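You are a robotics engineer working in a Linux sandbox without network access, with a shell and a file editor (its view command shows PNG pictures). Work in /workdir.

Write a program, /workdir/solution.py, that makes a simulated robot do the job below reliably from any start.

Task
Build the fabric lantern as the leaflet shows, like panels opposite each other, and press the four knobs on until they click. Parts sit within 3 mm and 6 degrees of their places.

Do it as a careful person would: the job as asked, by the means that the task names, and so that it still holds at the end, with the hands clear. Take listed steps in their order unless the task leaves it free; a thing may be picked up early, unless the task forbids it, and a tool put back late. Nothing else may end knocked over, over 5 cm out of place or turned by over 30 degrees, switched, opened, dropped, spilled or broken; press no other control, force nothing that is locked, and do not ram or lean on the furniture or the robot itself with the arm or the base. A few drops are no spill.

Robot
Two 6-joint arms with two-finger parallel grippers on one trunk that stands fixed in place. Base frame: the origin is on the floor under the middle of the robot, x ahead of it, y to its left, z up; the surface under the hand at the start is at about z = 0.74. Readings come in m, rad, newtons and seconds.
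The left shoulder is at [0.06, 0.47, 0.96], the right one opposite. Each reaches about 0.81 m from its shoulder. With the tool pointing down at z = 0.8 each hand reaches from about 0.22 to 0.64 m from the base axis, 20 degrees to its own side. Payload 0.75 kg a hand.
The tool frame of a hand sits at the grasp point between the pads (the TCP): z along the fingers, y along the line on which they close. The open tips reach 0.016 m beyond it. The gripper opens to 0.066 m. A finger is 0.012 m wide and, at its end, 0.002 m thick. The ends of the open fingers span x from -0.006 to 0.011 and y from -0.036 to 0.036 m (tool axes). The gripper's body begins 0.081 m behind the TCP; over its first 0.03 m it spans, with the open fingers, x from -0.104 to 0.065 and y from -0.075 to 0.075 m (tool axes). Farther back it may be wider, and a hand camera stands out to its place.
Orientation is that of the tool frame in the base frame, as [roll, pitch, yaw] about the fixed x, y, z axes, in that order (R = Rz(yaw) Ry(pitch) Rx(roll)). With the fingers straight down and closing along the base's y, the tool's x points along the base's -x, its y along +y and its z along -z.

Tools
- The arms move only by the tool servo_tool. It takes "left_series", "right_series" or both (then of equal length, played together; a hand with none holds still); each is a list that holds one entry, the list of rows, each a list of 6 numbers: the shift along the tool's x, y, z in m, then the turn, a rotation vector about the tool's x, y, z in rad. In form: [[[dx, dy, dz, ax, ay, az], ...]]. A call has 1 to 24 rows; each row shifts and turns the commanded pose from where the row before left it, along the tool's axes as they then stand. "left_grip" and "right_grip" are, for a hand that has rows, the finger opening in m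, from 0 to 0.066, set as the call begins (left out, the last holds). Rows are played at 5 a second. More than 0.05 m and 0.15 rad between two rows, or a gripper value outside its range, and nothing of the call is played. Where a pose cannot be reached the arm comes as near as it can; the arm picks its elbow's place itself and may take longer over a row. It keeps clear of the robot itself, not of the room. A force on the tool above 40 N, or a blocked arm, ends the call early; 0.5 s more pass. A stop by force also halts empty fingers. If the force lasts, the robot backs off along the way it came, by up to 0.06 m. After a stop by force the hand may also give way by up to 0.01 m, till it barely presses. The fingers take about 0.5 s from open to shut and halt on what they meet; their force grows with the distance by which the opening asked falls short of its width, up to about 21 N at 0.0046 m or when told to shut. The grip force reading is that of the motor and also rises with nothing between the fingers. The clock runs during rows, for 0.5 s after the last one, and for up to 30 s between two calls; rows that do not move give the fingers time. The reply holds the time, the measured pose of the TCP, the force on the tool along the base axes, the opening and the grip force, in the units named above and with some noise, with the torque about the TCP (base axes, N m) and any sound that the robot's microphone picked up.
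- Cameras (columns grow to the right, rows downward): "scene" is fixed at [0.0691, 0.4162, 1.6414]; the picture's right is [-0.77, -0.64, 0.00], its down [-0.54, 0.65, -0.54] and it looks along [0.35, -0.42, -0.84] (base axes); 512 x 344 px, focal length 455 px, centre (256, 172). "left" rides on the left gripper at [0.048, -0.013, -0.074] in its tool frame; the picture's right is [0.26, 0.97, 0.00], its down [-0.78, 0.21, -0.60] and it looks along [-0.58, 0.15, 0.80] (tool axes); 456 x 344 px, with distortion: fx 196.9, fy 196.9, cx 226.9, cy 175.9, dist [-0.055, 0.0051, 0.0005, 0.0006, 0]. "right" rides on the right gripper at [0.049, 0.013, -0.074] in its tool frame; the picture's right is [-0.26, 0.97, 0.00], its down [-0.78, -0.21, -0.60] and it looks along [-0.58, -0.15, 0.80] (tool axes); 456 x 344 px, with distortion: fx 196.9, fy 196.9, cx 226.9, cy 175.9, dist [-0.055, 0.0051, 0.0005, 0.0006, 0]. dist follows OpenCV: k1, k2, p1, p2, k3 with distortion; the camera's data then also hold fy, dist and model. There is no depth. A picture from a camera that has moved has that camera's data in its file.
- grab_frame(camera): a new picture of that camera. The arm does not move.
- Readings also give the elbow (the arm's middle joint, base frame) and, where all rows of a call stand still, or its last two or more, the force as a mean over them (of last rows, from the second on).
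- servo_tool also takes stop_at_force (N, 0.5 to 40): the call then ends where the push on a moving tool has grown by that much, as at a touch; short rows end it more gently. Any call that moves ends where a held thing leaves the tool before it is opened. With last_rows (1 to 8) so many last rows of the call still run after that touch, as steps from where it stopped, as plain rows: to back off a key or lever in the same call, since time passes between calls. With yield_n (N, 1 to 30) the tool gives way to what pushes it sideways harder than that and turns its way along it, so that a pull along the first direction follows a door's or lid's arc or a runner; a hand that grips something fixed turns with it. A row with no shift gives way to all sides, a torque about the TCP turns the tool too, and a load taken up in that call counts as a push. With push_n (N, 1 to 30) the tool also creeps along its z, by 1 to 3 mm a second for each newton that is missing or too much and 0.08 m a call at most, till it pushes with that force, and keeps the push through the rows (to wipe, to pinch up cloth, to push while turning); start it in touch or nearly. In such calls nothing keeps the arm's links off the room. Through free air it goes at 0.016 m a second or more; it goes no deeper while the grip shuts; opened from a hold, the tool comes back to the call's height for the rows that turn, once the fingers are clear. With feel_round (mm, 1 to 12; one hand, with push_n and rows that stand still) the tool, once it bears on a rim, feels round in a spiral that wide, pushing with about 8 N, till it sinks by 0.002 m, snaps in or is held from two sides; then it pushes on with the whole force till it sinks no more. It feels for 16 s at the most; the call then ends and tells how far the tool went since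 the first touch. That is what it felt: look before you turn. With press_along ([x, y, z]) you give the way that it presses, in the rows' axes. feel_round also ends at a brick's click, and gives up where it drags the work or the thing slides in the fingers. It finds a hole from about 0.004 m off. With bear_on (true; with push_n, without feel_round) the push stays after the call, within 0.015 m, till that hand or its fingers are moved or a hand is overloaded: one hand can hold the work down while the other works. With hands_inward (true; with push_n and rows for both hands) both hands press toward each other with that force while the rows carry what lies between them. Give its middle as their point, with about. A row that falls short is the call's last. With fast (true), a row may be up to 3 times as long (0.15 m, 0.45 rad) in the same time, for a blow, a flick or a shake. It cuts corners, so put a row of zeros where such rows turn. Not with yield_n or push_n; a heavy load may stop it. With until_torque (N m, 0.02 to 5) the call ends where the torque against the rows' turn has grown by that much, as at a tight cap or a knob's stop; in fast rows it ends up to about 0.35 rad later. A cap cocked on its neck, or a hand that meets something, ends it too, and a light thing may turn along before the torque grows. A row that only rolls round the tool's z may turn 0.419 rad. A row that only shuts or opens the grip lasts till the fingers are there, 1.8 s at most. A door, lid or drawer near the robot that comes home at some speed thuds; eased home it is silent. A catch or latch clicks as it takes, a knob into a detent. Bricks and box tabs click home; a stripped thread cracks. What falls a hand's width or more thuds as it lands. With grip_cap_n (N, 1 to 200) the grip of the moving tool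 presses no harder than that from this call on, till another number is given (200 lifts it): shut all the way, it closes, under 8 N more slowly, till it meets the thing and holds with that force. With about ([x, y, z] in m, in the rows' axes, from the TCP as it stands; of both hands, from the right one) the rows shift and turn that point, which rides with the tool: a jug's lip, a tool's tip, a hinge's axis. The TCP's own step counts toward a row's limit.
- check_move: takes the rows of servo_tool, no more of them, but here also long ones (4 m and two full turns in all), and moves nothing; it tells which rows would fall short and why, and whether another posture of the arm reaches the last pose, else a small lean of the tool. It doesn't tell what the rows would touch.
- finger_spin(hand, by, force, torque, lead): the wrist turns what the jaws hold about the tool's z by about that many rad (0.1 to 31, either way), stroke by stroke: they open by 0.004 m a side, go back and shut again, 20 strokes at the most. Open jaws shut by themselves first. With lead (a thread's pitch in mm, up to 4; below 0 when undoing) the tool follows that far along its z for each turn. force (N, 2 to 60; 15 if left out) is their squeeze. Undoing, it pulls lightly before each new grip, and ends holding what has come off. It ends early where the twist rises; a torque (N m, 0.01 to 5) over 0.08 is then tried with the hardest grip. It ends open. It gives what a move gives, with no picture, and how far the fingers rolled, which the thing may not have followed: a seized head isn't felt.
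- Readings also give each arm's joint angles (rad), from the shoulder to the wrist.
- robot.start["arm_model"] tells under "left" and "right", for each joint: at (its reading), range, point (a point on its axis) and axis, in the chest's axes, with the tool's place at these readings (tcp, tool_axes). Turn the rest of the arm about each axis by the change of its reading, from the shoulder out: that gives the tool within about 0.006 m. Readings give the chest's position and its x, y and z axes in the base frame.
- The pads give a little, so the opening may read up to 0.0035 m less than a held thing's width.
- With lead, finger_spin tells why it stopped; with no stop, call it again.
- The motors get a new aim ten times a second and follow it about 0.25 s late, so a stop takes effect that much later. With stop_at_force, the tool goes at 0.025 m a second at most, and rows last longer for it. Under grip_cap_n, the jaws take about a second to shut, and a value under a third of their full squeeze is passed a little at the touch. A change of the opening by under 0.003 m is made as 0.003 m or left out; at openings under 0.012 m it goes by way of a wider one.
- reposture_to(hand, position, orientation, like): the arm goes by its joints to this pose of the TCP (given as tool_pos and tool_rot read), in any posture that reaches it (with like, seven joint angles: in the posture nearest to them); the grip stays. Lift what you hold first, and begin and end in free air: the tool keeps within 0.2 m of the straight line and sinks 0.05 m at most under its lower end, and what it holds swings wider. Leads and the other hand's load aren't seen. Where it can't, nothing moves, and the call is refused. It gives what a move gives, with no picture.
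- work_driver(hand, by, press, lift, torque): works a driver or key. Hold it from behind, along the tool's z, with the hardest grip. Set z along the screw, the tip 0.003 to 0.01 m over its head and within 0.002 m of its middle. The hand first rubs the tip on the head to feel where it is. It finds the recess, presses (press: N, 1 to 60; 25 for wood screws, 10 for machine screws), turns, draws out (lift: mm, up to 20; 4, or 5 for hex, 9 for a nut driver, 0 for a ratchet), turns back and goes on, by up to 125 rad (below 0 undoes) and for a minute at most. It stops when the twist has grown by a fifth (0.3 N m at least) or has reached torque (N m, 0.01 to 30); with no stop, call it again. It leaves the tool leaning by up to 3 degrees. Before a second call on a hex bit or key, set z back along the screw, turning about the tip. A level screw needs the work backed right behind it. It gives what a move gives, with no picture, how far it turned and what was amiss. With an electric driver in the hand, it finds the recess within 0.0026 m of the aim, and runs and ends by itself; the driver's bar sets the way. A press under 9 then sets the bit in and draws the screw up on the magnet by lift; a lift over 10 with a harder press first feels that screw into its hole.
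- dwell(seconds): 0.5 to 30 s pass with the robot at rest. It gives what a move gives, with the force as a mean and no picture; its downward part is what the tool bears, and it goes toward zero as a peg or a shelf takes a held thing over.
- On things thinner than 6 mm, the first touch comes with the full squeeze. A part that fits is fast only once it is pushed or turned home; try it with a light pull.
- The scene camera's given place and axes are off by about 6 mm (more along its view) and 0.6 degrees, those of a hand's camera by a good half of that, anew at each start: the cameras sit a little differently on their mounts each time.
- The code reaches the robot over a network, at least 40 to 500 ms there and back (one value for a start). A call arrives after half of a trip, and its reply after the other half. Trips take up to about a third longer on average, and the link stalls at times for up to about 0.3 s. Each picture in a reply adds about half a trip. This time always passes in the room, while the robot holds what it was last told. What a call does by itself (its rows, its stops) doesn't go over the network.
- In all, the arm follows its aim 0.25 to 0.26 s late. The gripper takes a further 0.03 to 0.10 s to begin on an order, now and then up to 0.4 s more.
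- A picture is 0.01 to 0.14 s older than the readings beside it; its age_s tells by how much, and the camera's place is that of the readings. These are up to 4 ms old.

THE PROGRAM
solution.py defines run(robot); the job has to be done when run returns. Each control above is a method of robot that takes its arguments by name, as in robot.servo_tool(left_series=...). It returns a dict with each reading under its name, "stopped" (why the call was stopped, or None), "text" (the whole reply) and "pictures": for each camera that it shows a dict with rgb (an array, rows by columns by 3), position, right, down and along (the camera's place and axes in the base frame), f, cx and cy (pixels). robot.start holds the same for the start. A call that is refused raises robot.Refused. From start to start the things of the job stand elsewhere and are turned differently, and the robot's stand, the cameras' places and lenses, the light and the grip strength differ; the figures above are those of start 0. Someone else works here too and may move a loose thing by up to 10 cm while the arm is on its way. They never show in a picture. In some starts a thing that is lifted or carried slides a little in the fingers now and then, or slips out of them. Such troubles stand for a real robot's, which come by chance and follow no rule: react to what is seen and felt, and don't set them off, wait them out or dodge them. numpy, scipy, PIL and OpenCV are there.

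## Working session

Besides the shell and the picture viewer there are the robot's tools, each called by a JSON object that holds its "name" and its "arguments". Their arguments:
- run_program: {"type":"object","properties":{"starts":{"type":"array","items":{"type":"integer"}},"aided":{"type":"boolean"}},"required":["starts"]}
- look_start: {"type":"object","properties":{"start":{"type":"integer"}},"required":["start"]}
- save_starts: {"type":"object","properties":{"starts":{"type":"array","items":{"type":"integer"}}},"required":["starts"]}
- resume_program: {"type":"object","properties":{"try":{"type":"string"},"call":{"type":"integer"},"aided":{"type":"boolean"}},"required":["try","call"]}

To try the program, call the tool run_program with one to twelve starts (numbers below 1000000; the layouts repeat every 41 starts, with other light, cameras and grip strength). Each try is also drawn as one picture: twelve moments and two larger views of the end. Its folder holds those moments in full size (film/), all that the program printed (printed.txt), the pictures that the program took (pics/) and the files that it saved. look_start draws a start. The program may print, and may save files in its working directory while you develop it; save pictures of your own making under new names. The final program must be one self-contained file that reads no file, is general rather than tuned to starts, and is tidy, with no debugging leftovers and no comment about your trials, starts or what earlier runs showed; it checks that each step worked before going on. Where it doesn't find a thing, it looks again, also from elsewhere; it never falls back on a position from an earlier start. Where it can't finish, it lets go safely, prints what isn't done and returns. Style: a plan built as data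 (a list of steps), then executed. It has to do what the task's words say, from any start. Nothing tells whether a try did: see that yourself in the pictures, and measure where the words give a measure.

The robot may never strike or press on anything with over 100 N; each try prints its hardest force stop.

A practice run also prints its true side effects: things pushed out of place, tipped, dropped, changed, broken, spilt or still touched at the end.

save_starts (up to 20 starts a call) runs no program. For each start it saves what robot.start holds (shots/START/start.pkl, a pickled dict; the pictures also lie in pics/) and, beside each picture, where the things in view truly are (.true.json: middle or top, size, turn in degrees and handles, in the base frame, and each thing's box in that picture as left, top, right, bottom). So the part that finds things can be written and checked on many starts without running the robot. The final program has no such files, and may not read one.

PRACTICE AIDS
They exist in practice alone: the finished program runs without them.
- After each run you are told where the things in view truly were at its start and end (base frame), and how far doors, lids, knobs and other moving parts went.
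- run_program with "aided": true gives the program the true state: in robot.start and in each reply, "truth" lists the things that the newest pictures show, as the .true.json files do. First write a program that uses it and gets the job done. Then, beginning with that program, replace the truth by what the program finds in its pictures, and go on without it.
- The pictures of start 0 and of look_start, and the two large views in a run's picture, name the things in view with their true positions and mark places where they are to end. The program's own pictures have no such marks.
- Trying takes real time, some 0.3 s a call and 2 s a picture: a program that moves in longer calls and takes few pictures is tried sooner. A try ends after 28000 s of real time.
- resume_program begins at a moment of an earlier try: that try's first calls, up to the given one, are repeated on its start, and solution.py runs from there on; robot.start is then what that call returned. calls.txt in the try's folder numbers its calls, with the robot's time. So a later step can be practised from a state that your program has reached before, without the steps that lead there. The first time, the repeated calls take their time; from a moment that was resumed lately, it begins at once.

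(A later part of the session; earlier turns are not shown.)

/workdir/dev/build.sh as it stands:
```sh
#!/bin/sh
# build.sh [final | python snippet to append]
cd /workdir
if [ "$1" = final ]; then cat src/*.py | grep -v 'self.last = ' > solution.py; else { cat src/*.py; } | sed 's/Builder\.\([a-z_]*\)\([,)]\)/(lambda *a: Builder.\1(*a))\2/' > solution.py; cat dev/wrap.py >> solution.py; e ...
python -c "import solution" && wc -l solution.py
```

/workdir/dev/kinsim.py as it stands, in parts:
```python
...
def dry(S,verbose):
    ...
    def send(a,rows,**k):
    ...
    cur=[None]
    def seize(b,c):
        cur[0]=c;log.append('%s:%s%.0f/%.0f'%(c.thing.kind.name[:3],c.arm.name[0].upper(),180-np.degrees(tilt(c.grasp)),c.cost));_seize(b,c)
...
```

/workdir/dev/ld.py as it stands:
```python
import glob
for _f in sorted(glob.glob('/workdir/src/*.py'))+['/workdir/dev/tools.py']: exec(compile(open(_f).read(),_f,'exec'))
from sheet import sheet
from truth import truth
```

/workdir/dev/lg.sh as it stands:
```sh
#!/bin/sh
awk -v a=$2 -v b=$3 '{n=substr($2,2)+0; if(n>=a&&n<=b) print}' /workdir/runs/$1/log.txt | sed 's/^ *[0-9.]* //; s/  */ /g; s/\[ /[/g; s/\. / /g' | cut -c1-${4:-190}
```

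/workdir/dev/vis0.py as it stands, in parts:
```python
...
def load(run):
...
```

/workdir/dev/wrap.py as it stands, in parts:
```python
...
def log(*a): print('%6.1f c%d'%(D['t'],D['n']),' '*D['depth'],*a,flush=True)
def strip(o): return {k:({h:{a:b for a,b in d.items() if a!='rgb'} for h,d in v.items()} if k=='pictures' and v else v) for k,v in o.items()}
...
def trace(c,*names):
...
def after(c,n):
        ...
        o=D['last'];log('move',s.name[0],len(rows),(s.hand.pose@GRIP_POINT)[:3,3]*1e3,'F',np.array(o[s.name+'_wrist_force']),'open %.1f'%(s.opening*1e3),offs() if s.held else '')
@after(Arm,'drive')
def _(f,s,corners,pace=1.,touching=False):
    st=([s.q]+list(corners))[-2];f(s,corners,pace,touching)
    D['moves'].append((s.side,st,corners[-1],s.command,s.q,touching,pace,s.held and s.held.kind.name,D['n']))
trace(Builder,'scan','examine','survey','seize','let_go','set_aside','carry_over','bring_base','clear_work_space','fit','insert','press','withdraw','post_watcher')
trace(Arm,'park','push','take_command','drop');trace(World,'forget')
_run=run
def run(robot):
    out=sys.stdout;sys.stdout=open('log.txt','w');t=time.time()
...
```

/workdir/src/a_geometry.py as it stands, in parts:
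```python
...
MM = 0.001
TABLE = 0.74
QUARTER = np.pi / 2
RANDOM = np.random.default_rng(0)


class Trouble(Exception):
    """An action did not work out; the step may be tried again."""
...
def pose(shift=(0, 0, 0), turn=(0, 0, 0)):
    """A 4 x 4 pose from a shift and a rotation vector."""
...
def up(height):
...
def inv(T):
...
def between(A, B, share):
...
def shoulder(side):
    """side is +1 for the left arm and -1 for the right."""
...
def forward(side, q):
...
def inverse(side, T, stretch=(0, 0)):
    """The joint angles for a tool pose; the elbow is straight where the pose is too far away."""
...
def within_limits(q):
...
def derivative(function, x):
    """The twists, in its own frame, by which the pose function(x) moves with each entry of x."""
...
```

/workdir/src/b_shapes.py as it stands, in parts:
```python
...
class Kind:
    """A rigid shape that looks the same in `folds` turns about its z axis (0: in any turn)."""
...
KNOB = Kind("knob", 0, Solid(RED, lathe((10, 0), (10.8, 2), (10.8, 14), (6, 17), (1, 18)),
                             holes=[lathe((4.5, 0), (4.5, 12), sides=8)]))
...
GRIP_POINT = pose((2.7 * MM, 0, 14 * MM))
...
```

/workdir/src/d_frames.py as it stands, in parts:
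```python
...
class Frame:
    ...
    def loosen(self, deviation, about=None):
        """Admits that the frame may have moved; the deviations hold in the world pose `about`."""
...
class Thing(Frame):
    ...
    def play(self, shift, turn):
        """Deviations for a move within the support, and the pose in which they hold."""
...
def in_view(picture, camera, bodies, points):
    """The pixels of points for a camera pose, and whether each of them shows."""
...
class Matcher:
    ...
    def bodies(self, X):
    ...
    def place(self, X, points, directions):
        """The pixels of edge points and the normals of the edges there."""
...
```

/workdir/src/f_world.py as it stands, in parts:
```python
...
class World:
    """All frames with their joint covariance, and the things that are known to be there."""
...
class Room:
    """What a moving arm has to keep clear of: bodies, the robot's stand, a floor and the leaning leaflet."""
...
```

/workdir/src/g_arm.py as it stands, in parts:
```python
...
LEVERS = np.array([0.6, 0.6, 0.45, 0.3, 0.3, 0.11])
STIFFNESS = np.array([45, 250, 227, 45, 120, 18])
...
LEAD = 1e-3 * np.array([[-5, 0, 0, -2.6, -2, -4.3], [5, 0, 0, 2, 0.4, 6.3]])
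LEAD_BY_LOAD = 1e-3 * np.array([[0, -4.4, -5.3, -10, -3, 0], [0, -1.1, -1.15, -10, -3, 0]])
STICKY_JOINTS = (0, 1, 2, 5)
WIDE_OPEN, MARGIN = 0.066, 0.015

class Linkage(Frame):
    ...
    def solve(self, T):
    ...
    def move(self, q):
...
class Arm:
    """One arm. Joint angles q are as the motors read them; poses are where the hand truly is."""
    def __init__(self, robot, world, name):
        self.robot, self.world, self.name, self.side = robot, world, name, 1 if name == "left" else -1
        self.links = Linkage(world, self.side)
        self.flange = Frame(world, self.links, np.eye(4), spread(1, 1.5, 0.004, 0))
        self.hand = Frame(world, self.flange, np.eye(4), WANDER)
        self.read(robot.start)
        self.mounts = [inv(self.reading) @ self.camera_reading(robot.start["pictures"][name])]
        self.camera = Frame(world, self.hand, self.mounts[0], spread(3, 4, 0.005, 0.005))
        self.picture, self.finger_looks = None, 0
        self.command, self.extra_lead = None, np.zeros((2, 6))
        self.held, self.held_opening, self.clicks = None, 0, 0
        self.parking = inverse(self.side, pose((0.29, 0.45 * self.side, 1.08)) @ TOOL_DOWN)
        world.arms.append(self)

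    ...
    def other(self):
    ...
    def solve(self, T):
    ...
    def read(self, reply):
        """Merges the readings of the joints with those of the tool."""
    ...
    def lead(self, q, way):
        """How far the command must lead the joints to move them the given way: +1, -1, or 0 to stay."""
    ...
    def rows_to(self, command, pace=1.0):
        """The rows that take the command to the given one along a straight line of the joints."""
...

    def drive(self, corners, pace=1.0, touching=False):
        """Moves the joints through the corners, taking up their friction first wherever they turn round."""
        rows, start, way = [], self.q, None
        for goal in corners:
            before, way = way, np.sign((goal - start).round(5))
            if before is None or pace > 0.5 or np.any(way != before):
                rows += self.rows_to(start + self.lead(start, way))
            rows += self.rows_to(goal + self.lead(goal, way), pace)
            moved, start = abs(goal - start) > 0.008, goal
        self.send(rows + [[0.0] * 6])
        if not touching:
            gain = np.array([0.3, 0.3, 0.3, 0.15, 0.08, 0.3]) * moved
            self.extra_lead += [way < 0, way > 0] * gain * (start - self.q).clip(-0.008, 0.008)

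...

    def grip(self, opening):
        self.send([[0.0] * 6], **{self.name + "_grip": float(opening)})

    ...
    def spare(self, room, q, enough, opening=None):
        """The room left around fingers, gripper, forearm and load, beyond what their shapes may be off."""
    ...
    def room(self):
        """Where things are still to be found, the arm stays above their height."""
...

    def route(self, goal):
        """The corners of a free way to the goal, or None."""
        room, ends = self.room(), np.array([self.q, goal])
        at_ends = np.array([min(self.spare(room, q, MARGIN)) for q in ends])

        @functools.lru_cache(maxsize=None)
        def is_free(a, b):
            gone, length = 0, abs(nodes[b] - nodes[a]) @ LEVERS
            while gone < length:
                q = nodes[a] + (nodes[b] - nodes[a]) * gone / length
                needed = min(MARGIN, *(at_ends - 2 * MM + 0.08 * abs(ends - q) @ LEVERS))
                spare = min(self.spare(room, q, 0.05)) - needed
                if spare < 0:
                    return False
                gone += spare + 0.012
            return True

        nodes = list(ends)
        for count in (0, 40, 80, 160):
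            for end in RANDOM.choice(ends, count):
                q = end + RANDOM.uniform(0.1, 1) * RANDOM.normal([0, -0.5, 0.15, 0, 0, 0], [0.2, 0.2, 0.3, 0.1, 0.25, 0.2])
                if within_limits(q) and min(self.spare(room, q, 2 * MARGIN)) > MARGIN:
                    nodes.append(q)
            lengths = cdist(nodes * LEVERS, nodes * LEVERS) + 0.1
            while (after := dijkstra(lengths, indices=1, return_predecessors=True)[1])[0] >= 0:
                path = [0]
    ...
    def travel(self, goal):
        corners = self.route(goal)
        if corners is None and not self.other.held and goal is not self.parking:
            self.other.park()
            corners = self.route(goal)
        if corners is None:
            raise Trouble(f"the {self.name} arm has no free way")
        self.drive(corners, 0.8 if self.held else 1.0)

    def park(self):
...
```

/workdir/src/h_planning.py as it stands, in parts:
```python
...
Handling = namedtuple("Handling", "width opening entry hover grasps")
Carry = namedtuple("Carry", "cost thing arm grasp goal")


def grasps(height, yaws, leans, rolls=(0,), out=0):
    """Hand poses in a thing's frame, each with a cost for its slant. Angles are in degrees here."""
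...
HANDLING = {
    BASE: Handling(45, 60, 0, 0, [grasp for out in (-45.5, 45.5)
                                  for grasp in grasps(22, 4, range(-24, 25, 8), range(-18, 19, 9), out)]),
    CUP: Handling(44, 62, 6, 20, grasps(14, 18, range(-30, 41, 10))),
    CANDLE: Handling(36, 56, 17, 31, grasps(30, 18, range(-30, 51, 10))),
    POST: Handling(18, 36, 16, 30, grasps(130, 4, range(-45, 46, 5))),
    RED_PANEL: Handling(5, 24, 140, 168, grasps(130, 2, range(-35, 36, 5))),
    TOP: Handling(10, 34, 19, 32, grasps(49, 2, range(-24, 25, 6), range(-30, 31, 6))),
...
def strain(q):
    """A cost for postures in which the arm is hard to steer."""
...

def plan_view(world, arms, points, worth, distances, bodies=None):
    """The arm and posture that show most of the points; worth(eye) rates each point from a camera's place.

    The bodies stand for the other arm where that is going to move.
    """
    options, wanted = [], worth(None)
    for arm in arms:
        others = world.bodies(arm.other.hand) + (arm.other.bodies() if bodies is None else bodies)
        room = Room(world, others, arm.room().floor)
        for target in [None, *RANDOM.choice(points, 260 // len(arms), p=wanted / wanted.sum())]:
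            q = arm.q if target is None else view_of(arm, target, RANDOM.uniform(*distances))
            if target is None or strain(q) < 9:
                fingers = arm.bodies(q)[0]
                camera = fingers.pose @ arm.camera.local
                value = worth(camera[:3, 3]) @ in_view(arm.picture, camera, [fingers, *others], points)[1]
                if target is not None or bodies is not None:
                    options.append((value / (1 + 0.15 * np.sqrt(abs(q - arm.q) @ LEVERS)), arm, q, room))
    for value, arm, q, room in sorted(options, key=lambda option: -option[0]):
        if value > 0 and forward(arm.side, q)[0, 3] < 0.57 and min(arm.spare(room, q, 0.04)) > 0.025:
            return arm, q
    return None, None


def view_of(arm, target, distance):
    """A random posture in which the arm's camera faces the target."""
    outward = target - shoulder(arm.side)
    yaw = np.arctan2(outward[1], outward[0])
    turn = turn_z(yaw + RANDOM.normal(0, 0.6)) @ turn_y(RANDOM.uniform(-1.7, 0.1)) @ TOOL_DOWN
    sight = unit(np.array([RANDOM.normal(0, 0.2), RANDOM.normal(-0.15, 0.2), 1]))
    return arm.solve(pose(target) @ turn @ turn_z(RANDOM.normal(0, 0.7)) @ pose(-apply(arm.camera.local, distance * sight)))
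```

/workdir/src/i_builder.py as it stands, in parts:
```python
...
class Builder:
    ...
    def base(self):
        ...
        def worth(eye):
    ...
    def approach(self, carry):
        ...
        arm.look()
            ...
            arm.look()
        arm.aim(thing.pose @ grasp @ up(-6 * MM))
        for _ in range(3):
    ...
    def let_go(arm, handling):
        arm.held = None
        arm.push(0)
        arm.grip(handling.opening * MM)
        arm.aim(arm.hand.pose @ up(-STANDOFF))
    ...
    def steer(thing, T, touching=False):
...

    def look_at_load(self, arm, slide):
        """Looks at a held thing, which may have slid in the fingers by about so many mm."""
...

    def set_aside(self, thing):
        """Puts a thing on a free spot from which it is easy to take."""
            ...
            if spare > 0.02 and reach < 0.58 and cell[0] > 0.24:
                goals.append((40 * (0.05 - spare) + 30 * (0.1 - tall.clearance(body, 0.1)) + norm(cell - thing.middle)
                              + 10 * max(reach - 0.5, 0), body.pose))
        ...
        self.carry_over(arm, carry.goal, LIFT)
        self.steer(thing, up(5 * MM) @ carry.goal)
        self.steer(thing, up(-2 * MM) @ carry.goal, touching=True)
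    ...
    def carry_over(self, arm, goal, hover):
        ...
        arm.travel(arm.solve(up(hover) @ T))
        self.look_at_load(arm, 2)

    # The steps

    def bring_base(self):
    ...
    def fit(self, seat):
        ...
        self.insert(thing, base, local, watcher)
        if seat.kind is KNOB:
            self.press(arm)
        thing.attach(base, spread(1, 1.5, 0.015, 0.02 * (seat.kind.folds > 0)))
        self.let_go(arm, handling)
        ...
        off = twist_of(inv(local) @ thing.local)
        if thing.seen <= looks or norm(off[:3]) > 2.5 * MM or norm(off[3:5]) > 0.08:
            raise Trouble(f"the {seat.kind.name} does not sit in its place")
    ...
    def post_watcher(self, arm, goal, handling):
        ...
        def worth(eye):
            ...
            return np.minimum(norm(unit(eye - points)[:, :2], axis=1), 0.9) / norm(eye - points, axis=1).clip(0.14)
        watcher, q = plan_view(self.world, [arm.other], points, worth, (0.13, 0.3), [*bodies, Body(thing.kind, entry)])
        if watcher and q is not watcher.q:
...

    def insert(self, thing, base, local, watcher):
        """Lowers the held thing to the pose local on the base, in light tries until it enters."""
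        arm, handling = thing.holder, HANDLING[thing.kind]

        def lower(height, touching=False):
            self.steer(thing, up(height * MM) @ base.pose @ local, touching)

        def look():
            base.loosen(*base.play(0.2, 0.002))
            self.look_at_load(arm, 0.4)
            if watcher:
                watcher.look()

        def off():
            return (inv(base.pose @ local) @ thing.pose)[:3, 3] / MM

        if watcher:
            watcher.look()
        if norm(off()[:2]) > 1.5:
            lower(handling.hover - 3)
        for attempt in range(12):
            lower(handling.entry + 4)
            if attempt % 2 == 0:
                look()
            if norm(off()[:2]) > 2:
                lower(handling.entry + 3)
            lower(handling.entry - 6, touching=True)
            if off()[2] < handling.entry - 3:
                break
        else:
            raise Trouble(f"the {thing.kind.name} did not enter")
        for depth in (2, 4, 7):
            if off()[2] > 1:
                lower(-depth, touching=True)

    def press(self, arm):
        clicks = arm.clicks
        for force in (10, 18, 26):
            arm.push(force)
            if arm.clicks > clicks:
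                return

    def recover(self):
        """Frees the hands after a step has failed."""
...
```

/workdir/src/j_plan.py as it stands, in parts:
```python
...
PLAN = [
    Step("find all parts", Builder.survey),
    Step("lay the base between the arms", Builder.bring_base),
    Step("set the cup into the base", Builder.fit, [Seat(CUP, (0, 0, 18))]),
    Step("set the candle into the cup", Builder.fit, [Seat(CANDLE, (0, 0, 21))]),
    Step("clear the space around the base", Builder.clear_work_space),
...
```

```bash
cd /workdir; cp -r src /tmp/src_015; python - <<'E'
import re
def sub(f,a,b,end=None):
    s=open(f).read();i=s.index(a);j=s.index(end,i) if end else i+len(a)
    open(f,'w').write(s[:i]+b+s[j:])
open('dev/ed.py','w').write('''def sub(f,a,b,end=None):
    f='/workdir/'+f;s=open(f).read();assert s.count(a)==1,(s.count(a),a);i=s.index(a);j=(len(s) if end=='EOF' else s.index(end,i+1)) if end else i+len(a)
    open(f,'w').write(s[:i]+b+s[j:])
A,B,C,D,E,F,G,H,I,J=['src/'+n+'.py' for n in 'a_geometry b_shapes c_picture d_frames e_finding f_world g_arm h_planning i_builder j_plan'.split()]
''')
exec(open('dev/ed.py').read())
sub(G,'LEAD_BY_LOAD = ','''LEAD_BY_LOAD = 1e-3 * np.array([[0, -4.4, -5.3, -18, -13, 0], [0, -1.1, -1.15, -18, -13, 0]])
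LEAST_STROKE = 1e-3 * np.array([5, 5, 7, 3, 3, 8])
''','WIDE_OPEN')
sub(G,'self.command, self.extra_lead = None, np.zeros((2, 6))','self.command, self.way, self.extra_lead = None, np.zeros(6), np.zeros((2, 6))')
sub(G,'    def drive(','''    def drive(self, corners, pace, learning):
        """Moves the joints through the corners, taking up their friction first wherever they turn round.

        The share `learning` of what they miss the goal by is added to their leads.
        """
        rows, start = [], self.q
        for goal in corners:
            before, self.way = self.way, np.where(abs(goal - start) > 0.002, np.sign(goal - start), self.way)
            if np.any(self.way != before) or (rows and pace > 0.5):
                rows += self.rows_to(start + self.lead(start, self.way))
            rows += self.rows_to(goal + self.lead(goal, self.way), pace)
            start = goal
        self.send(rows + [[0.0] * 6])
        self.extra_lead += learning * (start - self.q).clip(-0.012, 0.012) * [self.way < 0, self.way > 0]

    def line_to(self, T, point):
        """The corners that take the hand to T and a point that rides on it along a straight line."""
        start, goal = self.hand.pose @ point, T @ point
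        parts = 1 + int(norm(goal[:3, 3] - start[:3, 3]) / 0.022)
        corners = [self.solve(between(start, goal, (k + 1) / parts) @ inv(point)) for k in range(parts)]
        if np.any(abs(np.diff([self.q, *corners], axis=0)) > 0.7):
            raise Trouble("the way leads out of the arm's reach")
        return corners

    def aim(self, T, point=GRIP_POINT, touching=False):
        corners = self.line_to(T, point)
        self.drive(corners, 0.08 if touching and len(corners) == 1 else 0.25, 0 if touching else 0.25)

    def settle(self, T, point, along, tolerance):
        """Comes to T by a short stroke along a direction, repeated until the point ends near enough to its line."""
        goal = self.solve(T)
        stroke = goal - self.solve(pose(-0.01 * along) @ T)
        stroke = np.copysign(np.maximum(abs(stroke), LEAST_STROKE), stroke)
        for learning in (0.6, 0.5, 0.4, 0.3):
            run_up = self.line_to(pose(-0.01 * along) @ T, point)[:-1]
            self.drive([*run_up, *(goal - share * stroke for share in (1, 0.6, 0.3, 0))], 0.25, learning)
            miss = ((self.hand.pose - T) @ point)[:3, 3]
            if norm(np.cross(miss, along)) < tolerance and abs(miss @ along) < 2 * MM:
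                return

    def push(self, T, force):
        """Presses down with the force; the hand is to stay at T."""
        q = self.solve(T)
        torque = -force * self.reading[2, :3] @ derivative(lambda q: forward(self.side, q) @ GRIP_POINT, q)[:3]
        self.way = np.clip(torque / STIFFNESS / 0.01, -1, 1)
        self.send(self.rows_to(q + self.lead(q, self.way) + torque / STIFFNESS, 0.15) + [[0.0] * 6])

''','    def grip(')
sub(G,'self.drive(corners, 0.8 if self.held else 1.0)','self.drive(corners, 0.8 if self.held else 1.0, 0.2)')
sub(G,'''        nodes = list(ends)
''','''        nodes = list(ends)
        for count in (0, 40, 80, 160):
            for end in RANDOM.choice(ends, count):
                q = self.posture_above(end)
                if within_limits(q) and min(self.spare(room, q, 2 * MARGIN)) > MARGIN:
                    nodes.append(q)
''','            lengths = cdist')
sub(G,'    def route(','''    def posture_above(self, q):
        """A random posture near q, with the hand either drawn straight up and back or swung up by the shoulder."""
        if RANDOM.random() < 0.3:
            rise, retreat = RANDOM.uniform(0, 0.08, 2)
            return inverse(self.side, up(rise) @ forward(self.side, q) @ up(-retreat))
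        return q + RANDOM.uniform(0.1, 1) * RANDOM.normal([0, -0.5, 0.15, 0, 0, 0], [0.2, 0.2, 0.3, 0.1, 0.25, 0.2])

    def route(''')
sub(H,'def plan_view(','''def plan_view(world, arms, points, worth, distances, bodies=None):
    """The arm and posture that show most of the points; worth(eye) rates each point from a camera's place.

    The bodies stand for the other arm where that is going to move.
    """
    others = {arm: world.bodies(arm.other.hand) + (bodies or arm.other.bodies()) for arm in arms}
    rooms = {arm: Room(world, others[arm], arm.room().floor) for arm in arms}

    def better(best, arm, q):
        if strain(q) > 9:
            return best
        fingers = arm.bodies(q)[0]
        camera = fingers.pose @ arm.camera.local
        values = worth(camera[:3, 3]) / (1 + 0.15 * np.sqrt(abs(q - arm.q) @ LEVERS))
        if values.sum() <= best.value or fingers.pose[0, 3] > 0.57:
            return best
        pixels, shows = in_view(arm.picture, camera, [fingers, *others[arm]], points)
        value = values @ (shows * (0.6 + 0.4 * arm.picture.shows(pixels, 40)))
        return View(value, arm, q) if value > best.value and min(arm.spare(rooms[arm], q, 0.03)) > 0.025 else best

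    best, wanted = View(0, None, None), worth(None)
    for arm in arms:
        best = better(best, arm, arm.q) if bodies else best
        for target in RANDOM.choice(points, 600 if bodies else 150, p=wanted / wanted.sum()):
            best = better(best, arm, view_of(arm, target, RANDOM.uniform(*distances)))
    for _ in range(150 if bodies else 40):
        if best.arm:
            best = better(best, best.arm, best.q + RANDOM.normal(0, 0.025, 6) / LEVERS)
    return best.arm, best.q


''','def view_of')
sub(H,'Carry = namedtuple("Carry", "cost thing arm grasp goal")','Carry = namedtuple("Carry", "cost thing arm grasp goal")\nView = namedtuple("View", "value arm q")')
sub(H,'Handling(18, 36, 16, 30, grasps(130, 4, range(-45, 46, 5)))','''Handling(18, 34, 16, 30, [(cost + extra, T) for height, extra in ((130, 1.5), (105, 0))
                                    for cost, T in grasps(height, 4, range(-45, 46, 5))])''')
sub(I,'''        arm.aim(thing.pose @ grasp @ up(-6 * MM))''','''        arm.settle(thing.pose @ grasp, GRIP_POINT, (thing.pose @ grasp)[:3, 2], 1.3 * MM)

''','    def seize')
sub(I,'        arm.push(0)\n','')
sub(I,'    def insert(','''    def insert(self, thing, base, local, watcher):
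        """Lowers the held thing to the pose local on the base, in light tries until it enters."""
        arm, handling = thing.holder, HANDLING[thing.kind]

        def hand_at(height):
            return up(height * MM) @ base.pose @ local @ inv(thing.local)

        def look(slide):
            base.loosen(*base.play(0.2, 0.002))
            self.look_at_load(arm, slide, watcher)

        def off():
            return (inv(base.pose @ local) @ thing.pose)[:3, 3] / MM

        look(2)
        for _ in range(10):
            arm.settle(hand_at(handling.hover - 10), thing.local, DOWN, 0.8 * MM)
            look(0.1)
            if norm(off()[:2]) > 1.2:
                continue
            arm.aim(hand_at(handling.entry - 4), thing.local, touching=True)
            if off()[2] < handling.entry - 1.8:
                break
            arm.aim(hand_at(handling.hover - 6), thing.local, touching=True)
            look(1)
        else:
            raise Trouble(f"the {thing.kind.name} did not enter")
        for depth in (2, 4, 7):
            if off()[2] > 1:
                arm.aim(hand_at(-depth), thing.local, touching=True)

    def press(self, arm):
        """Presses the held knob down ever harder, keeping the hand over its pin, until it clicks."""
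        start = aim = arm.hand.pose
        clicks = arm.clicks
        for force in range(4, 37, 4):
            arm.push(aim, force)
            if arm.clicks > clicks:
                break
            aim = pose(((start - arm.hand.pose) @ GRIP_POINT)[:3, 3] * [0.8, 0.8, 0]) @ aim
        arm.push(arm.hand.pose, 1)

''','    def recover')
sub(I,'    def look_at_load(','''    def look_at_load(self, arm, slide, watcher=None):
        """Looks at a held thing, which may have slid in the fingers by about so many mm."""
        arm.held.loosen(slide * np.array([MM, 0.1 * MM, MM, 0.008, 0.03, 0.008]), arm.hand.pose @ GRIP_POINT)
        for viewer in filter(None, (watcher, arm)):
            viewer.look()

''','    def set_aside')
sub(I,'''        self.look_at_load(arm, 2)

    # The steps''','''
    # The steps''')
sub(I,'''        self.steer(thing, up(5 * MM) @ carry.goal)''','''        self.look_at_load(arm, 2)
        self.steer(thing, up(5 * MM) @ carry.goal)''')
sub(I,'+ norm(cell - thing.middle)','+ 4 * norm(cell - thing.middle)')
sub(A,'QUARTER = np.pi / 2\n','QUARTER = np.pi / 2\nDOWN = np.array([0, 0, -1.0])\n')
W='dev/wrap.py'
sub(W,"@after(Arm,'drive')",'''@after(Arm,'drive')
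def _(f,s,corners,pace,learning):
    st=([s.q]+list(corners))[-2];f(s,corners,pace,learning)
    D['moves'].append((s.side,st,corners[-1],s.command,s.q,learning==0,pace,s.held and s.held.kind.name,D['n'],s.way,learning))
''',"trace(Builder")
sub(W,'_run=run\n','''def shared():
    S={k:v for k,v in globals().items() if isinstance(v,(Kind,type)) and getattr(v,'__module__',None)==Kind.__module__}
    S.update({'seat %s %s'%(a.kind.name,(a.local.round(3)+0.).tolist()):a for st in ALL for a in st.arguments if isinstance(a,Seat)});return S
def dump(b,name):
    ids={id(v):k for k,v in shared().items()};ids[id(b.world.templates)]='templates'
    class P(pickle.Pickler):
        def persistent_id(s,o):
            if isinstance(o,Rec): return 'robot'
            if isinstance(o,np.ndarray) and o.dtype==np.float32 and o.size>1e5: return 'none'
            return ids.get(id(o))
    P(open(name,'wb')).dump(b)
def undump(name,robot):
    S=shared();S.update(robot=robot,none=None,templates=World().templates)
    class U(pickle.Unpickler):
        def persistent_load(s,k): return S[k]
    D['b']=U(open(name,'rb')).load();return D['b']
ALL=list(PLAN);_co=carry_out
def carry_out(b,step):
    log('=====',step.text);dump(b,'ck%d.pkl'%D['n']);return _co(b,step)
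def resume(runname,call,first,last=None):
    i=lambda t:next(k for k,s in enumerate(ALL) if t in s.text)
    PLAN[:]=ALL[i(first):i(last)+1]+ALL[-1:] if last else ALL[i(first):]
    def init(s,r): s.__dict__=undump('/workdir/runs/%s/ck%d.pkl'%(runname,call),r).__dict__;D['b']=s;D['n']=call
    Builder.__init__=init
_run=run
''')
E
cat dev/kinsim.py; dev/build.sh
```

```text
# kinematic dry run of the whole plan with true poses and no pictures
exec(open('/workdir/dev/ld.py').read())
def dry(S,verbose):
    o=pickle.load(open(f'/workdir/shots/{S}/start.pkl','rb'));n=dict(looks=0,rows=0,calls=0);log=[]
    def see(a,d): a.picture=Picture(d,(135,152,130))
    def look(a):
        n['looks']+=1;a.world.looks+=1
        for t in a.world.things: t.seen=a.world.looks;t.sightings=5;t.identified=True;t.misses=0
    def send(a,rows,**k):
        n['rows']+=len(rows);n['calls']+=1;a.links.move(a.command);a.reading=forward(a.side,a.q)
        for v in k.values(): a.opening=v or (HANDLING[cur[0].thing.kind].width-1)*MM
    def tc(a): a.command=a.q
    cur=[None]
    def seize(b,c):
        cur[0]=c;log.append('%s:%s%.0f/%.0f'%(c.thing.kind.name[:3],c.arm.name[0].upper(),180-np.degrees(tilt(c.grasp)),c.cost));_seize(b,c)
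    def pw(b,arm,goal,h):
        w=_pw(b,arm,goal,h)
        if w: d=w.camera.pose[:3,3]-goal[:3,3]-[0,0,h.entry*MM];log[-1]+='(%.0f,%.0f)'%(norm(d)*100,np.degrees(np.arcsin(unit(d)[2])))*verbose
        else: log[-1]+='(none)'
        return w
    Arm.see,Arm.look,Arm.send,Arm.take_command,Arm.lead=see,look,send,tc,lambda a,q,w:0*q;Builder.seize=seize;Builder.press=lambda *a:None;Builder.post_watcher=pw
    b=Builder(Stub(o));w=b.world;T=truth(S);from_truth(w,T);w.is_table[:]=(CELLS[:,0]>.2)&(CELLS[:,1]>-.6);w.leaflet=CELLS[(CELLS[:,0]>.66)&(abs(CELLS[:,1]+.04)<.21)];look(b.arms[0]);t=time.time()
    Arm.room=lambda a:Room(a.world,a.world.bodies(a.hand)+a.other.bodies())
    for st in PLAN[1:]:
        if st.arguments and not [x for x in w.all(st.arguments[0].kind) if not x.seat]: continue
        try: st.action(b,*st.arguments)
        except Trouble as e: log.append('FAIL %s: %s'%(st.text,e));break
    print(S,'%.0fs'%(time.time()-t),'L%d T%.0f'%(n['looks'],n['rows']*.2+n['calls']*.9),' '.join(log),flush=True)
_seize=Builder.seize;_pw=Builder.post_watcher
if __name__=='__main__':
    for S in sys.argv[1:]: dry(int(S),len(sys.argv)<5)
1873 solution.py
```

```bash
cd /workdir; python - <<'E'
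exec(open('dev/ed.py').read())
sub(H,'140, 168,','140, 173,');sub(H,'19, 32,','19, 33,');sub(H,'11, 24,','11, 25,')
sub(I,'''        for depth in (2, 4, 7):''','''        clicks, correction = arm.clicks, np.zeros(3)
        arm.aim(hand_at(2 if thing.kind is KNOB else -1.5), thing.local, touching=True)
        for force in range(4, 37 if thing.kind is KNOB else 9, 4):
            if arm.clicks > clicks if thing.kind is KNOB else off()[2] < 1:
                break
            arm.push(pose(correction) @ hand_at(off()[2]), force)
            correction += 0.8 * ((hand_at(off()[2]) - arm.hand.pose) @ GRIP_POINT)[:3, 3] * [1, 1, 0]
        if thing.kind is KNOB:
            arm.push(hand_at(off()[2]), 1)

''','    def recover')
sub(I,'''        if seat.kind is KNOB:
            self.press(arm)
''','')
sub('dev/kinsim.py','Builder.press=lambda *a:None','Arm.push=lambda *a:None')
E
sed -i 's/norm(off\[:3\]) > 2.5 \* MM/norm(off[:3]) > 3 * MM/' src/i_builder.py; export OMP_NUM_THREADS=1; (python dev/kinsim.py 0 3 &  python dev/kinsim.py 15 2; wait)
```

```text
15 49s L77 T448 can:R0/1 cup:R20/4 kno:L0/5 bas:R0/0 cup:R0/2(26,27) can:R0/1(27,29) pos:L25/2(none) pos:L25/3(15,10) pos:L0/1(29,14) pos:L0/1(none) red:R0/0(21,15) red:R10/1(15,-4) cre:R0/0(23,14) cre:R10/1(14,-12) top:L19/1 FAIL lay the top frame on the pins: the left arm has no free way
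0 78s L78 T461 cup:L0/2 bas:R0/1 cup:L10/4(29,31) can:R10/1(19,15) kno:L16/6 pos:L25/3(none) pos:L25/1(27,24) pos:L0/1(none) pos:L0/0(none) red:R0/0(22,12) red:R10/1(17,-3) cre:R0/0(21,14) cre:R10/1(14,-8) top:L19/1(20,23) kno:L0/4 FAIL press knob 1 on: the right arm has no free way
2 58s L111 T622 kno:R8/5 kno:L0/4 bas:R0/1 cup:R0/2(27,24) can:L10/1(27,32) kno:L0/4 pos:L25/3(16,23) pos:L25/1(25,25) pos:L0/1(none) pos:L0/0(none) red:R0/0(21,7) red:R10/1(18,5) cre:R0/0(23,24) cre:R10/1(16,-0) top:L19/1(22,14) kno:R0/3(25,15) kno:L24/7(14,-8) kno:L24/7(16,1) kno:L8/4(23,13)
3 45s L111 T574 bas:R8/1 cup:R10/4(22,11) can:L30/4(20,32) kno:L0/3 pos:L25/3(19,11) pos:L25/1(19,13) pos:L0/1(25,18) pos:L0/0(31,26) red:R0/0(21,20) red:R10/1(20,5) cre:R0/0(22,5) cre:R10/1(21,13) top:L18/1(20,10) kno:L8/4(22,14) kno:L24/7(14,-1) kno:L24/7(16,-1) kno:L8/4(28,44)
```

```bash
cd /workdir; sed -i 's/worth, (0.13, 0.3), \[/worth, (0.15, 0.42), [/' src/i_builder.py; cat > /tmp/k.py <<'E'
__name__='x'
exec(open('/workdir/dev/kinsim.py').read())
_r=Arm.route
def route(a,goal):
    r=_r(a,goal)
    if r is None:
        room=a.room();print('NOWAY',a.name,a.held and a.held.kind.name,a.q.round(2).tolist(),goal.round(2).tolist(),[(np.array(a.spare(room,q,.05))*1e3).round().tolist() for q in(a.q,goal)],[(forward(a.side,q)[:3,3]*1e3).round() for q in(a.q,goal)],a.other.hand.pose[:3,3]*1e3)
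    return r
Arm.route=route
dry(int(sys.argv[1]),1)
E
export OMP_NUM_THREADS=1; (python /tmp/k.py 0 &  python /tmp/k.py 15; wait)
```

```text
NOWAY left top frame [0.89, 0.34, 1.97, 0.12, 1.15, -0.98] [1.12, 0.62, 0.89, 0.12, 1.32, 1.49] [[29.0, 41.0, 50.0, -0.0], [50.0, 50.0, 50.0, 12.0]] [array([242., 210., 832.]), array([292., -64., 999.])] [ 290. -450. 1080.]
NOWAY left top frame [0.89, 0.34, 1.97, 0.12, 1.15, -0.98] [1.12, 0.62, 0.89, 0.12, 1.32, 1.49] [[29.0, 41.0, 50.0, -0.0], [50.0, 50.0, 50.0, 12.0]] [array([242., 210., 832.]), array([292., -64., 999.])] [ 290. -450. 1080.]
15 47s L83 T469 can:R0/1 cup:R20/4 kno:L0/5 bas:R0/0 cup:R0/2(25,30) can:R0/1(33,23) pos:L25/2(18,10) pos:L25/3(18,11) pos:L0/1(32,27) pos:L0/1(32,34) red:R0/0(22,14) red:R10/1(16,-1) cre:R0/0(21,9) cre:R10/1(15,-11) top:L19/1 FAIL lay the top frame on the pins: the left arm has no free way
0 54s L114 T602 cup:L0/2 bas:R0/1 cup:L10/4(28,31) can:R10/1(27,24) kno:L16/6 pos:L25/3(25,34) pos:L25/1(26,28) pos:L0/1(31,25) pos:L0/0(31,34) red:R0/0(22,23) red:R10/1(16,-8) cre:R0/0(23,15) cre:R10/1(24,21) top:L19/1(20,7) kno:L0/4(24,11) kno:R24/5(29,6) kno:R24/7(22,36) kno:L8/5(23,30)
```

```bash
cd /workdir; python - <<'E'
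exec(open('dev/ed.py').read())
sub(G,'    def posture_above(','''    def posture_above(self, q):
        """A random posture near q, with the hand either drawn up and back or swung up by the shoulder."""
        if RANDOM.random() < 0.3:
            shift = RANDOM.normal([0, 0, 0.05], 0.025)
            return inverse(self.side, pose(shift) @ forward(self.side, q) @ up(RANDOM.uniform(-0.06, 0)))
        return q + RANDOM.uniform(0.1, 1) * RANDOM.normal([0, -0.5, 0.15, 0, 0, 0], [0.2, 0.2, 0.3, 0.1, 0.25, 0.2])

    def route(self, goal, margin):
        """The corners of a way to the goal that keeps the margin, except near a tight end; or None."""
        room, ends = self.room(), np.array([self.q, goal])
        at_ends = np.array([self.spare(room, q, 2 * margin) for q in ends]) - 2 * MM

        @functools.lru_cache(maxsize=None)
        def is_free(a, b):
            gone, length = 0, abs(nodes[b] - nodes[a]) @ LEVERS
            while gone < length:
                q = nodes[a] + (nodes[b] - nodes[a]) * gone / length
                needed = (at_ends.T + 5 * margin * abs(ends - q) @ LEVERS).min(1, initial=margin)
                spare = (self.spare(room, q, 0.05) - needed).min()
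                if spare < 0:
                    return False
                gone += spare + 0.8 * margin
            return True

        nodes = list(ends)
        for count in (0, 40, 80, 120):
            for end in RANDOM.choice(ends, count):
                q = self.posture_above(end)
                if within_limits(q) and min(self.spare(room, q, 2 * margin)) > margin:
                    nodes.append(q)
''','            lengths = cdist')
sub(G,'''        corners = self.route(goal)
        if corners is None and''','''        corners = self.route(goal, MARGIN)
        if corners is None and not self.other.held and goal is not self.parking:
            self.other.park()
        corners = corners or self.route(goal, 0.7 * MARGIN) or self.route(goal, 0.25 * MARGIN)
''','''        if corners is None:
            raise''')
E
dev/build.sh 'ATTEMPTS=2'
```

```text
1866 solution.py
```

{"name": "run_program", "arguments": {"starts": [0,2,3], "aided": true}}

```text
start 0: the program ran to its end; ended at 883 s after 470 calls; force stops 0; side effects: lantern panel3 on the floor; picture: runs/019_start0/film.png
truly, at the start (base frame, m): lantern base middle [0.305, -0.102, 0.752], turned -2.0 degrees; brass candle cup middle [0.335, 0.053, 0.75], turned 78.0 degrees; battery candle middle [0.493, -0.084, 0.769], turned 92.0 degrees; grooved post middle [0.518, 0.323, 0.835], turned 174.0 degrees; red lantern panel middle [0.44, -0.256, 0.815], turned -16.0 degrees; grooved post middle [0.513, 0.271, 0.835], turned 84.0 degrees; cream lantern panel middle [0.429, -0.296, 0.815], turned -16.0 degrees; grooved post middle [0.507, 0.219, 0.835], turned 84.0 degrees; red lantern panel middle [0.416, -0.342, 0.815], turned -16.0 degrees; grooved post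 middle [0.502, 0.168, 0.835], turned 174.0 degrees; cream lantern panel middle [0.401, -0.395, 0.815], turned -16.0 degrees; lantern top frame middle [0.291, 0.261, 0.768], turned -20.0 degrees; red knob middle [0.261, 0.048, 0.749], turned -30.0 degrees; red knob middle [0.412, 0.026, 0.749], turned -135.0 degrees; red knob middle [0.538, -0.03, 0.749], turned -31.0 degrees; red knob middle [0.246, -0.252, 0.749], turned -173.0 degrees
truly, at the end (base frame, m): lantern base middle [0.298, -0.07, 0.752], turned 22.0 degrees; grooved post middle [0.326, -0.005, 0.835], turned -159.0 degrees; red lantern panel middle [0.279, -0.023, 0.833], turned 22.0 degrees; grooved post middle [0.233, -0.042, 0.835], turned -68.0 degrees; cream lantern panel middle [0.429, -0.296, 0.815], turned -16.0 degrees; grooved post middle [0.27, -0.135, 0.835], turned 22.0 degrees; red lantern panel middle [0.316, -0.117, 0.833], turned 22.0 degrees; grooved post middle [0.363, -0.098, 0.835], turned 112.0 degrees; lantern top frame middle [0.291, 0.261, 0.768], turned -20.0 degrees; red knob middle [0.293, 0.122, 0.749], turned -70.0 degrees; red knob middle [0.412, 0.026, 0.749], turned -135.0 degrees; red knob middle [0.538, -0.03, 0.749], turned -31.0 degrees; red knob middle [0.246, -0.252, 0.749], turned -173.0 degrees; panel block middle [0.421, -0.322, 0.752], turned -106.0 degrees; post block middle [0.51, 0.245, 0.752], turned -96.0 degrees

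start 2: the program ran to its end; ended at 710 s after 379 calls; force stops 0; side effects: none; picture: runs/019_start2/film.png
truly, at the start (base frame, m): lantern base middle [0.439, -0.079, 0.752], turned -96.0 degrees; brass candle cup middle [0.335, -0.245, 0.75], turned -40.0 degrees; battery candle middle [0.463, 0.061, 0.769], turned -67.0 degrees; grooved post middle [0.492, 0.34, 0.835], turned 175.0 degrees; red lantern panel middle [0.505, -0.264, 0.815], turned -23.0 degrees; grooved post middle [0.487, 0.288, 0.835], turned 85.0 degrees; cream lantern panel middle [0.489, -0.302, 0.815], turned -23.0 degrees; grooved post middle [0.483, 0.236, 0.835], turned 85.0 degrees; red lantern panel middle [0.471, -0.347, 0.815], turned -23.0 degrees; grooved post middle [0.479, 0.185, 0.835], turned 175.0 degrees; cream lantern panel middle [0.45, -0.397, 0.815], turned -23.0 degrees; lantern top frame middle [0.343, 0.265, 0.768], turned 98.0 degrees; red knob middle [0.268, -0.088, 0.749], turned 69.0 degrees; red knob middle [0.33, 0.008, 0.749], turned 72.0 degrees; red knob middle [0.304, 0.06, 0.749], turned 112.0 degrees; red knob middle [0.417, 0.127, 0.749], turned -89.0 degrees
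truly, at the end (base frame, m): lantern base middle [0.293, -0.075, 0.752], turned -68.0 degrees; brass candle cup middle [0.293, -0.076, 0.767], turned -34.0 degrees; battery candle middle [0.294, -0.076, 0.79], turned -75.0 degrees; grooved post middle [0.237, -0.044, 0.851], turned -63.0 degrees; red lantern panel middle [0.505, -0.264, 0.815], turned -23.0 degrees; grooved post middle [0.221, -0.059, 0.844], turned -68.0 degrees; cream lantern panel middle [0.489, -0.302, 0.815], turned -23.0 degrees; grooved post middle [0.266, -0.14, 0.835], turned 22.0 degrees; red lantern panel middle [0.471, -0.347, 0.815], turned -23.0 degrees; grooved post middle [0.358, -0.103, 0.835], turned 112.0 degrees; cream lantern panel middle [0.45, -0.397, 0.815], turned -23.0 degrees; lantern top frame middle [0.343, 0.265, 0.768], turned 98.0 degrees; red knob middle [0.293, -0.336, 0.749], turned 109.0 degrees; red knob middle [0.32, 0.136, 0.749], turned 72.0 degrees; red knob middle [0.445, 0.061, 0.749], turned 132.0 degrees; red knob middle [0.417, 0.127, 0.749], turned -89.0 degrees

start 3: the program ran to its end; ended at 484 s after 293 calls; force stops 0; side effects: none; picture: runs/019_start3/film.png
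truly, at the start (base frame, m): lantern base middle [0.311, -0.286, 0.752], turned 9.0 degrees; brass candle cup middle [0.522, -0.069, 0.75], turned 32.0 degrees; battery candle middle [0.606, 0.076, 0.769], turned 21.0 degrees; grooved post middle [0.567, 0.379, 0.835], turned -168.0 degrees; red lantern panel middle [0.558, -0.185, 0.815], turned -29.0 degrees; grooved post middle [0.578, 0.328, 0.835], turned 102.0 degrees; cream lantern panel middle [0.538, -0.222, 0.815], turned -29.0 degrees; grooved post middle [0.588, 0.277, 0.835], turned 102.0 degrees; red lantern panel middle [0.515, -0.264, 0.815], turned -29.0 degrees; grooved post middle [0.598, 0.226, 0.835], turned -168.0 degrees; cream lantern panel middle [0.488, -0.311, 0.815], turned -29.0 degrees; lantern top frame middle [0.489, 0.06, 0.768], turned 92.0 degrees; red knob middle [0.469, 0.215, 0.749], turned -141.0 degrees; red knob middle [0.367, 0.046, 0.749], turned -74.0 degrees; red knob middle [0.36, 0.102, 0.749], turned 68.0 degrees; red knob middle [0.432, 0.367, 0.749], turned -69.0 degrees
truly, at the end (base frame, m): lantern base middle [0.294, -0.084, 0.752], turned 22.0 degrees; brass candle cup middle [0.294, -0.085, 0.767], turned 46.0 degrees; battery candle middle [0.294, -0.085, 0.79], turned -30.0 degrees; grooved post middle [0.567, 0.38, 0.835], turned -168.0 degrees; red lantern panel middle [0.558, -0.185, 0.815], turned -29.0 degrees; grooved post middle [0.266, -0.149, 0.835], turned 22.0 degrees; cream lantern panel middle [0.538, -0.222, 0.815], turned -29.0 degrees; grooved post middle [0.282, -0.23, 0.762], turned 27.0 degrees; red lantern panel middle [0.515, -0.264, 0.815], turned -29.0 degrees; grooved post middle [0.598, 0.227, 0.835], turned -168.0 degrees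; cream lantern panel middle [0.488, -0.311, 0.815], turned -29.0 degrees; lantern top frame middle [0.489, 0.06, 0.768], turned 92.0 degrees
```

```bash
cd /workdir; cat > dev/sum.sh <<'E'
#!/bin/sh
# sum.sh RUNPREFIX : troubles, sounds and step call numbers
for d in /workdir/runs/$1*; do echo "## $(basename $d)"; grep '=====' $d/log.txt | awk '{printf "%s:%s%s ",$2,substr($4,1,3),substr($5=="the"?$6:$5,1,3)}'; echo; grep -E '^[A-Za-z]|^  File|TEXT|STOPPED|>forget|>drop| real ' $d/log.txt | sed 's/^ *[0-9.]* c/c/; s/  */ /g' | cut -c1-${2:-150} | head -${3:-22}; done
E
chmod +x dev/sum.sh; dev/sum.sh 019
```

```text
## 019_start0
c2:finall c58:laybas c84:setcup c131:setcan c164:clespa c178:stapos c219:stapos c244:stapos c268:stapos c292:slired c315:slired c343:slicre c468:takhan 
c4 >forget knob[538. -35. 749.]
c369 >forget cream panel[ 428. -305. 816.]
slide cream panel 1 into the grooves: the cream panel did not enter
c406 TEXT heard: thud
c407 TEXT heard: thud, thud
c407 >forget cream panel[ 247. -102. 1045.]
slide cream panel 1 into the grooves: no cream panel was found
Not done: slide cream panel 1 into the grooves; slide cream panel 2 into the grooves; lay the top frame on the pins; press knob 1 on; press knob 2 on;
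c470 real 1273 cpu 88
## 019_start2
c2:finall c38:laybas c79:setcup c104:setcan c141:clespa c156:stapos c188:stapos c209:stapos c375:takhan 
stand post 3 in its socket: the post did not enter
c295 >forget post[227. -42. 903.]
stand post 3 in its socket: the post did not enter
c377 >forget post[228. -43. 891.]
Not done: stand post 3 in its socket; stand post 4 in its socket; slide red panel 1 into the grooves; slide red panel 2 into the grooves; slide cream 
c379 real 1129 cpu 73
## 019_start3
c2:finall c35:laybas c46:setcup c69:setcan c92:clespa c108:stapos c288:takhan 
stand post 1 in its socket: the post did not enter
c200 >forget post[ 262. -120. 893.]
stand post 1 in its socket: the post did not enter
c290 >forget post[ 263. -120. 894.]
Not done: stand post 1 in its socket; stand post 2 in its socket; stand post 3 in its socket; stand post 4 in its socket; slide red panel 1 into the g
c293 real 821 cpu 39
```

```bash
cd /workdir; cat > dev/ins.sh <<'E'
#!/bin/sh
# compact insertion log
/workdir/dev/lg.sh $1 $2 $3 400 | python -c "
import sys,re
for l in sys.stdin:
    l=l.strip()
    if ' look ' in l:
        w=l.split(']');l=(w[0]+']' if len(w)>1 else ' '.join(l.split()[:3]))+' '+' '.join(x for x in w[-1].split() if x[0]=='*' or x[:3] in '${4:-bas}'.split(','))
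    l=re.sub(r'move (.) (\d+) \[.*?\]',r'm\1',l).replace('look ','L').replace('OFF ','').replace('open ','')
    l=re.sub(r'F \[(.*?)\]',lambda m:'F'+','.join('%.0f'%float(x) for x in m[1].split()),l)
    l=re.sub(r'\[(\S+ \S+ \S+) (\S+ \S+ \S+?) ?\]',lambda m:m[1]+' |'+','.join('%.0f'%float(x) for x in m[2].split()),l)
    print(l[:150])
"
E
chmod +x dev/ins.sh; dev/ins.sh 019_start3 108 142; echo; dev/ins.sh 019_start2 209 240
```

```text
c108 Ll 
c108 ===== stand post 1 in its socket
c108 >fit post[50 -50 24.]
c108 >seize post[590 282 835.] left cost 3.4 lean 25 goal [269 -145 764.]
c109 ml F-1,1,-4 34.2
c110 ml F-8,5,-1 34.2
c111 Ll 
c112 ml F-10,5,-1 34.2
c113 Ll 
c114 ml F-10,5,0 34.2
c115 ml F-9,3,1 34.2
c116 ml F-6,2,1 17.3
c117 ml F1,-0,-4 17.3
c117 >carry_over left 0.03
c117 >park right
c119 mr F-0,-0,-5 62.4
c121 ml F-5,12,-0 17.3
c121 >post_watcher left
c123 mr F1,-0,3 62.4

c209 Ll -0.4 -0.3 0.7 |1,3,4 bas:98
c209 ===== stand post 3 in its socket
c209 >fit post[-50 -50 24.]
c209 >seize post[487 294 831.] left cost 0.7 lean 5 goal [229 -46 764.]
c210 ml F6,-14,-1 34.0
c212 ml F0,-1,3 34.0
c213 Ll 
c214 ml F1,-1,3 34.0
c215 ml F-5,2,3 17.1
c216 ml F0,-1,-5 17.1
c216 >carry_over left 0.03
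c216 >park right
c217 mr F1,1,-5 61.9
c219 ml F-3,13,-1 17.1
c219 >post_watcher left
c220 mr F1,-0,4 61.9Traceback (most recent call last):
  File "<string>", line 9, in <module>
    l=re.sub(r'\[(\S+ \S+ \S+) (\S+ \S+ \S+?) ?\]',lambda m:m[1]+' |'+','.join('%.0f'%float(x) for x in m[2].split()),l)
    return _compile(pattern, flags).sub(repl, string, count)
           ~~~~~~~~~~~~~~~~~~~~~~~~~~~~^^^^^^^^^^^^^^^^^^^^^
  File "<string>", line 9, in <lambda>
    l=re.sub(r'\[(\S+ \S+ \S+) (\S+ \S+ \S+?) ?\]',lambda m:m[1]+' |'+','.join('%.0f'%float(x) for x in m[2].split()),l)
                                                                      ~~~~~~~~^^^^^^^^^^^^^^^^^^^^^^^^^^^^^^^^^^^^^^^
  File "<string>", line 9, in <genexpr>
    l=re.sub(r'\[(\S+ \S+ \S+) (\S+ \S+ \S+?) ?\]',lambda m:m[1]+' |'+','.join('%.0f'%float(x) for x in m[2].split()),l)
                                                                                      ~~~~~^^^
ValueError: could not convert string to float: 'base[297'
Traceback (most recent call last):
  File "<string>", line 9, in <module>
    l=re.sub(r'\[(\S+ \S+ \S+) (\S+ \S+ \S+?) ?\]',lambda m:m[1]+' |'+','.join('%.0f'%float(x) for x in m[2].split()),l)
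  File "<string>", line 9, in <lambda>
    l=re.sub(r'\[(\S+ \S+ \S+) (\S+ \S+ \S+?) ?\]',lambda m:m[1]+' |'+','.join('%.0f'%float(x) for x in m[2].split()),l)
                                                                      ~~~~~~~~^^^^^^^^^^^^^^^^^^^^^^^^^^^^^^^^^^^^^^^
  File "<string>", line 9, in <genexpr>
    l=re.sub(r'\[(\S+ \S+ \S+) (\S+ \S+ \S+?) ?\]',lambda m:m[1]+' |'+','.join('%.0f'%float(x) for x in m[2].split()),l)
                                                                                      ~~~~~^^^
ValueError: could not convert string to float: 'base[294'
```

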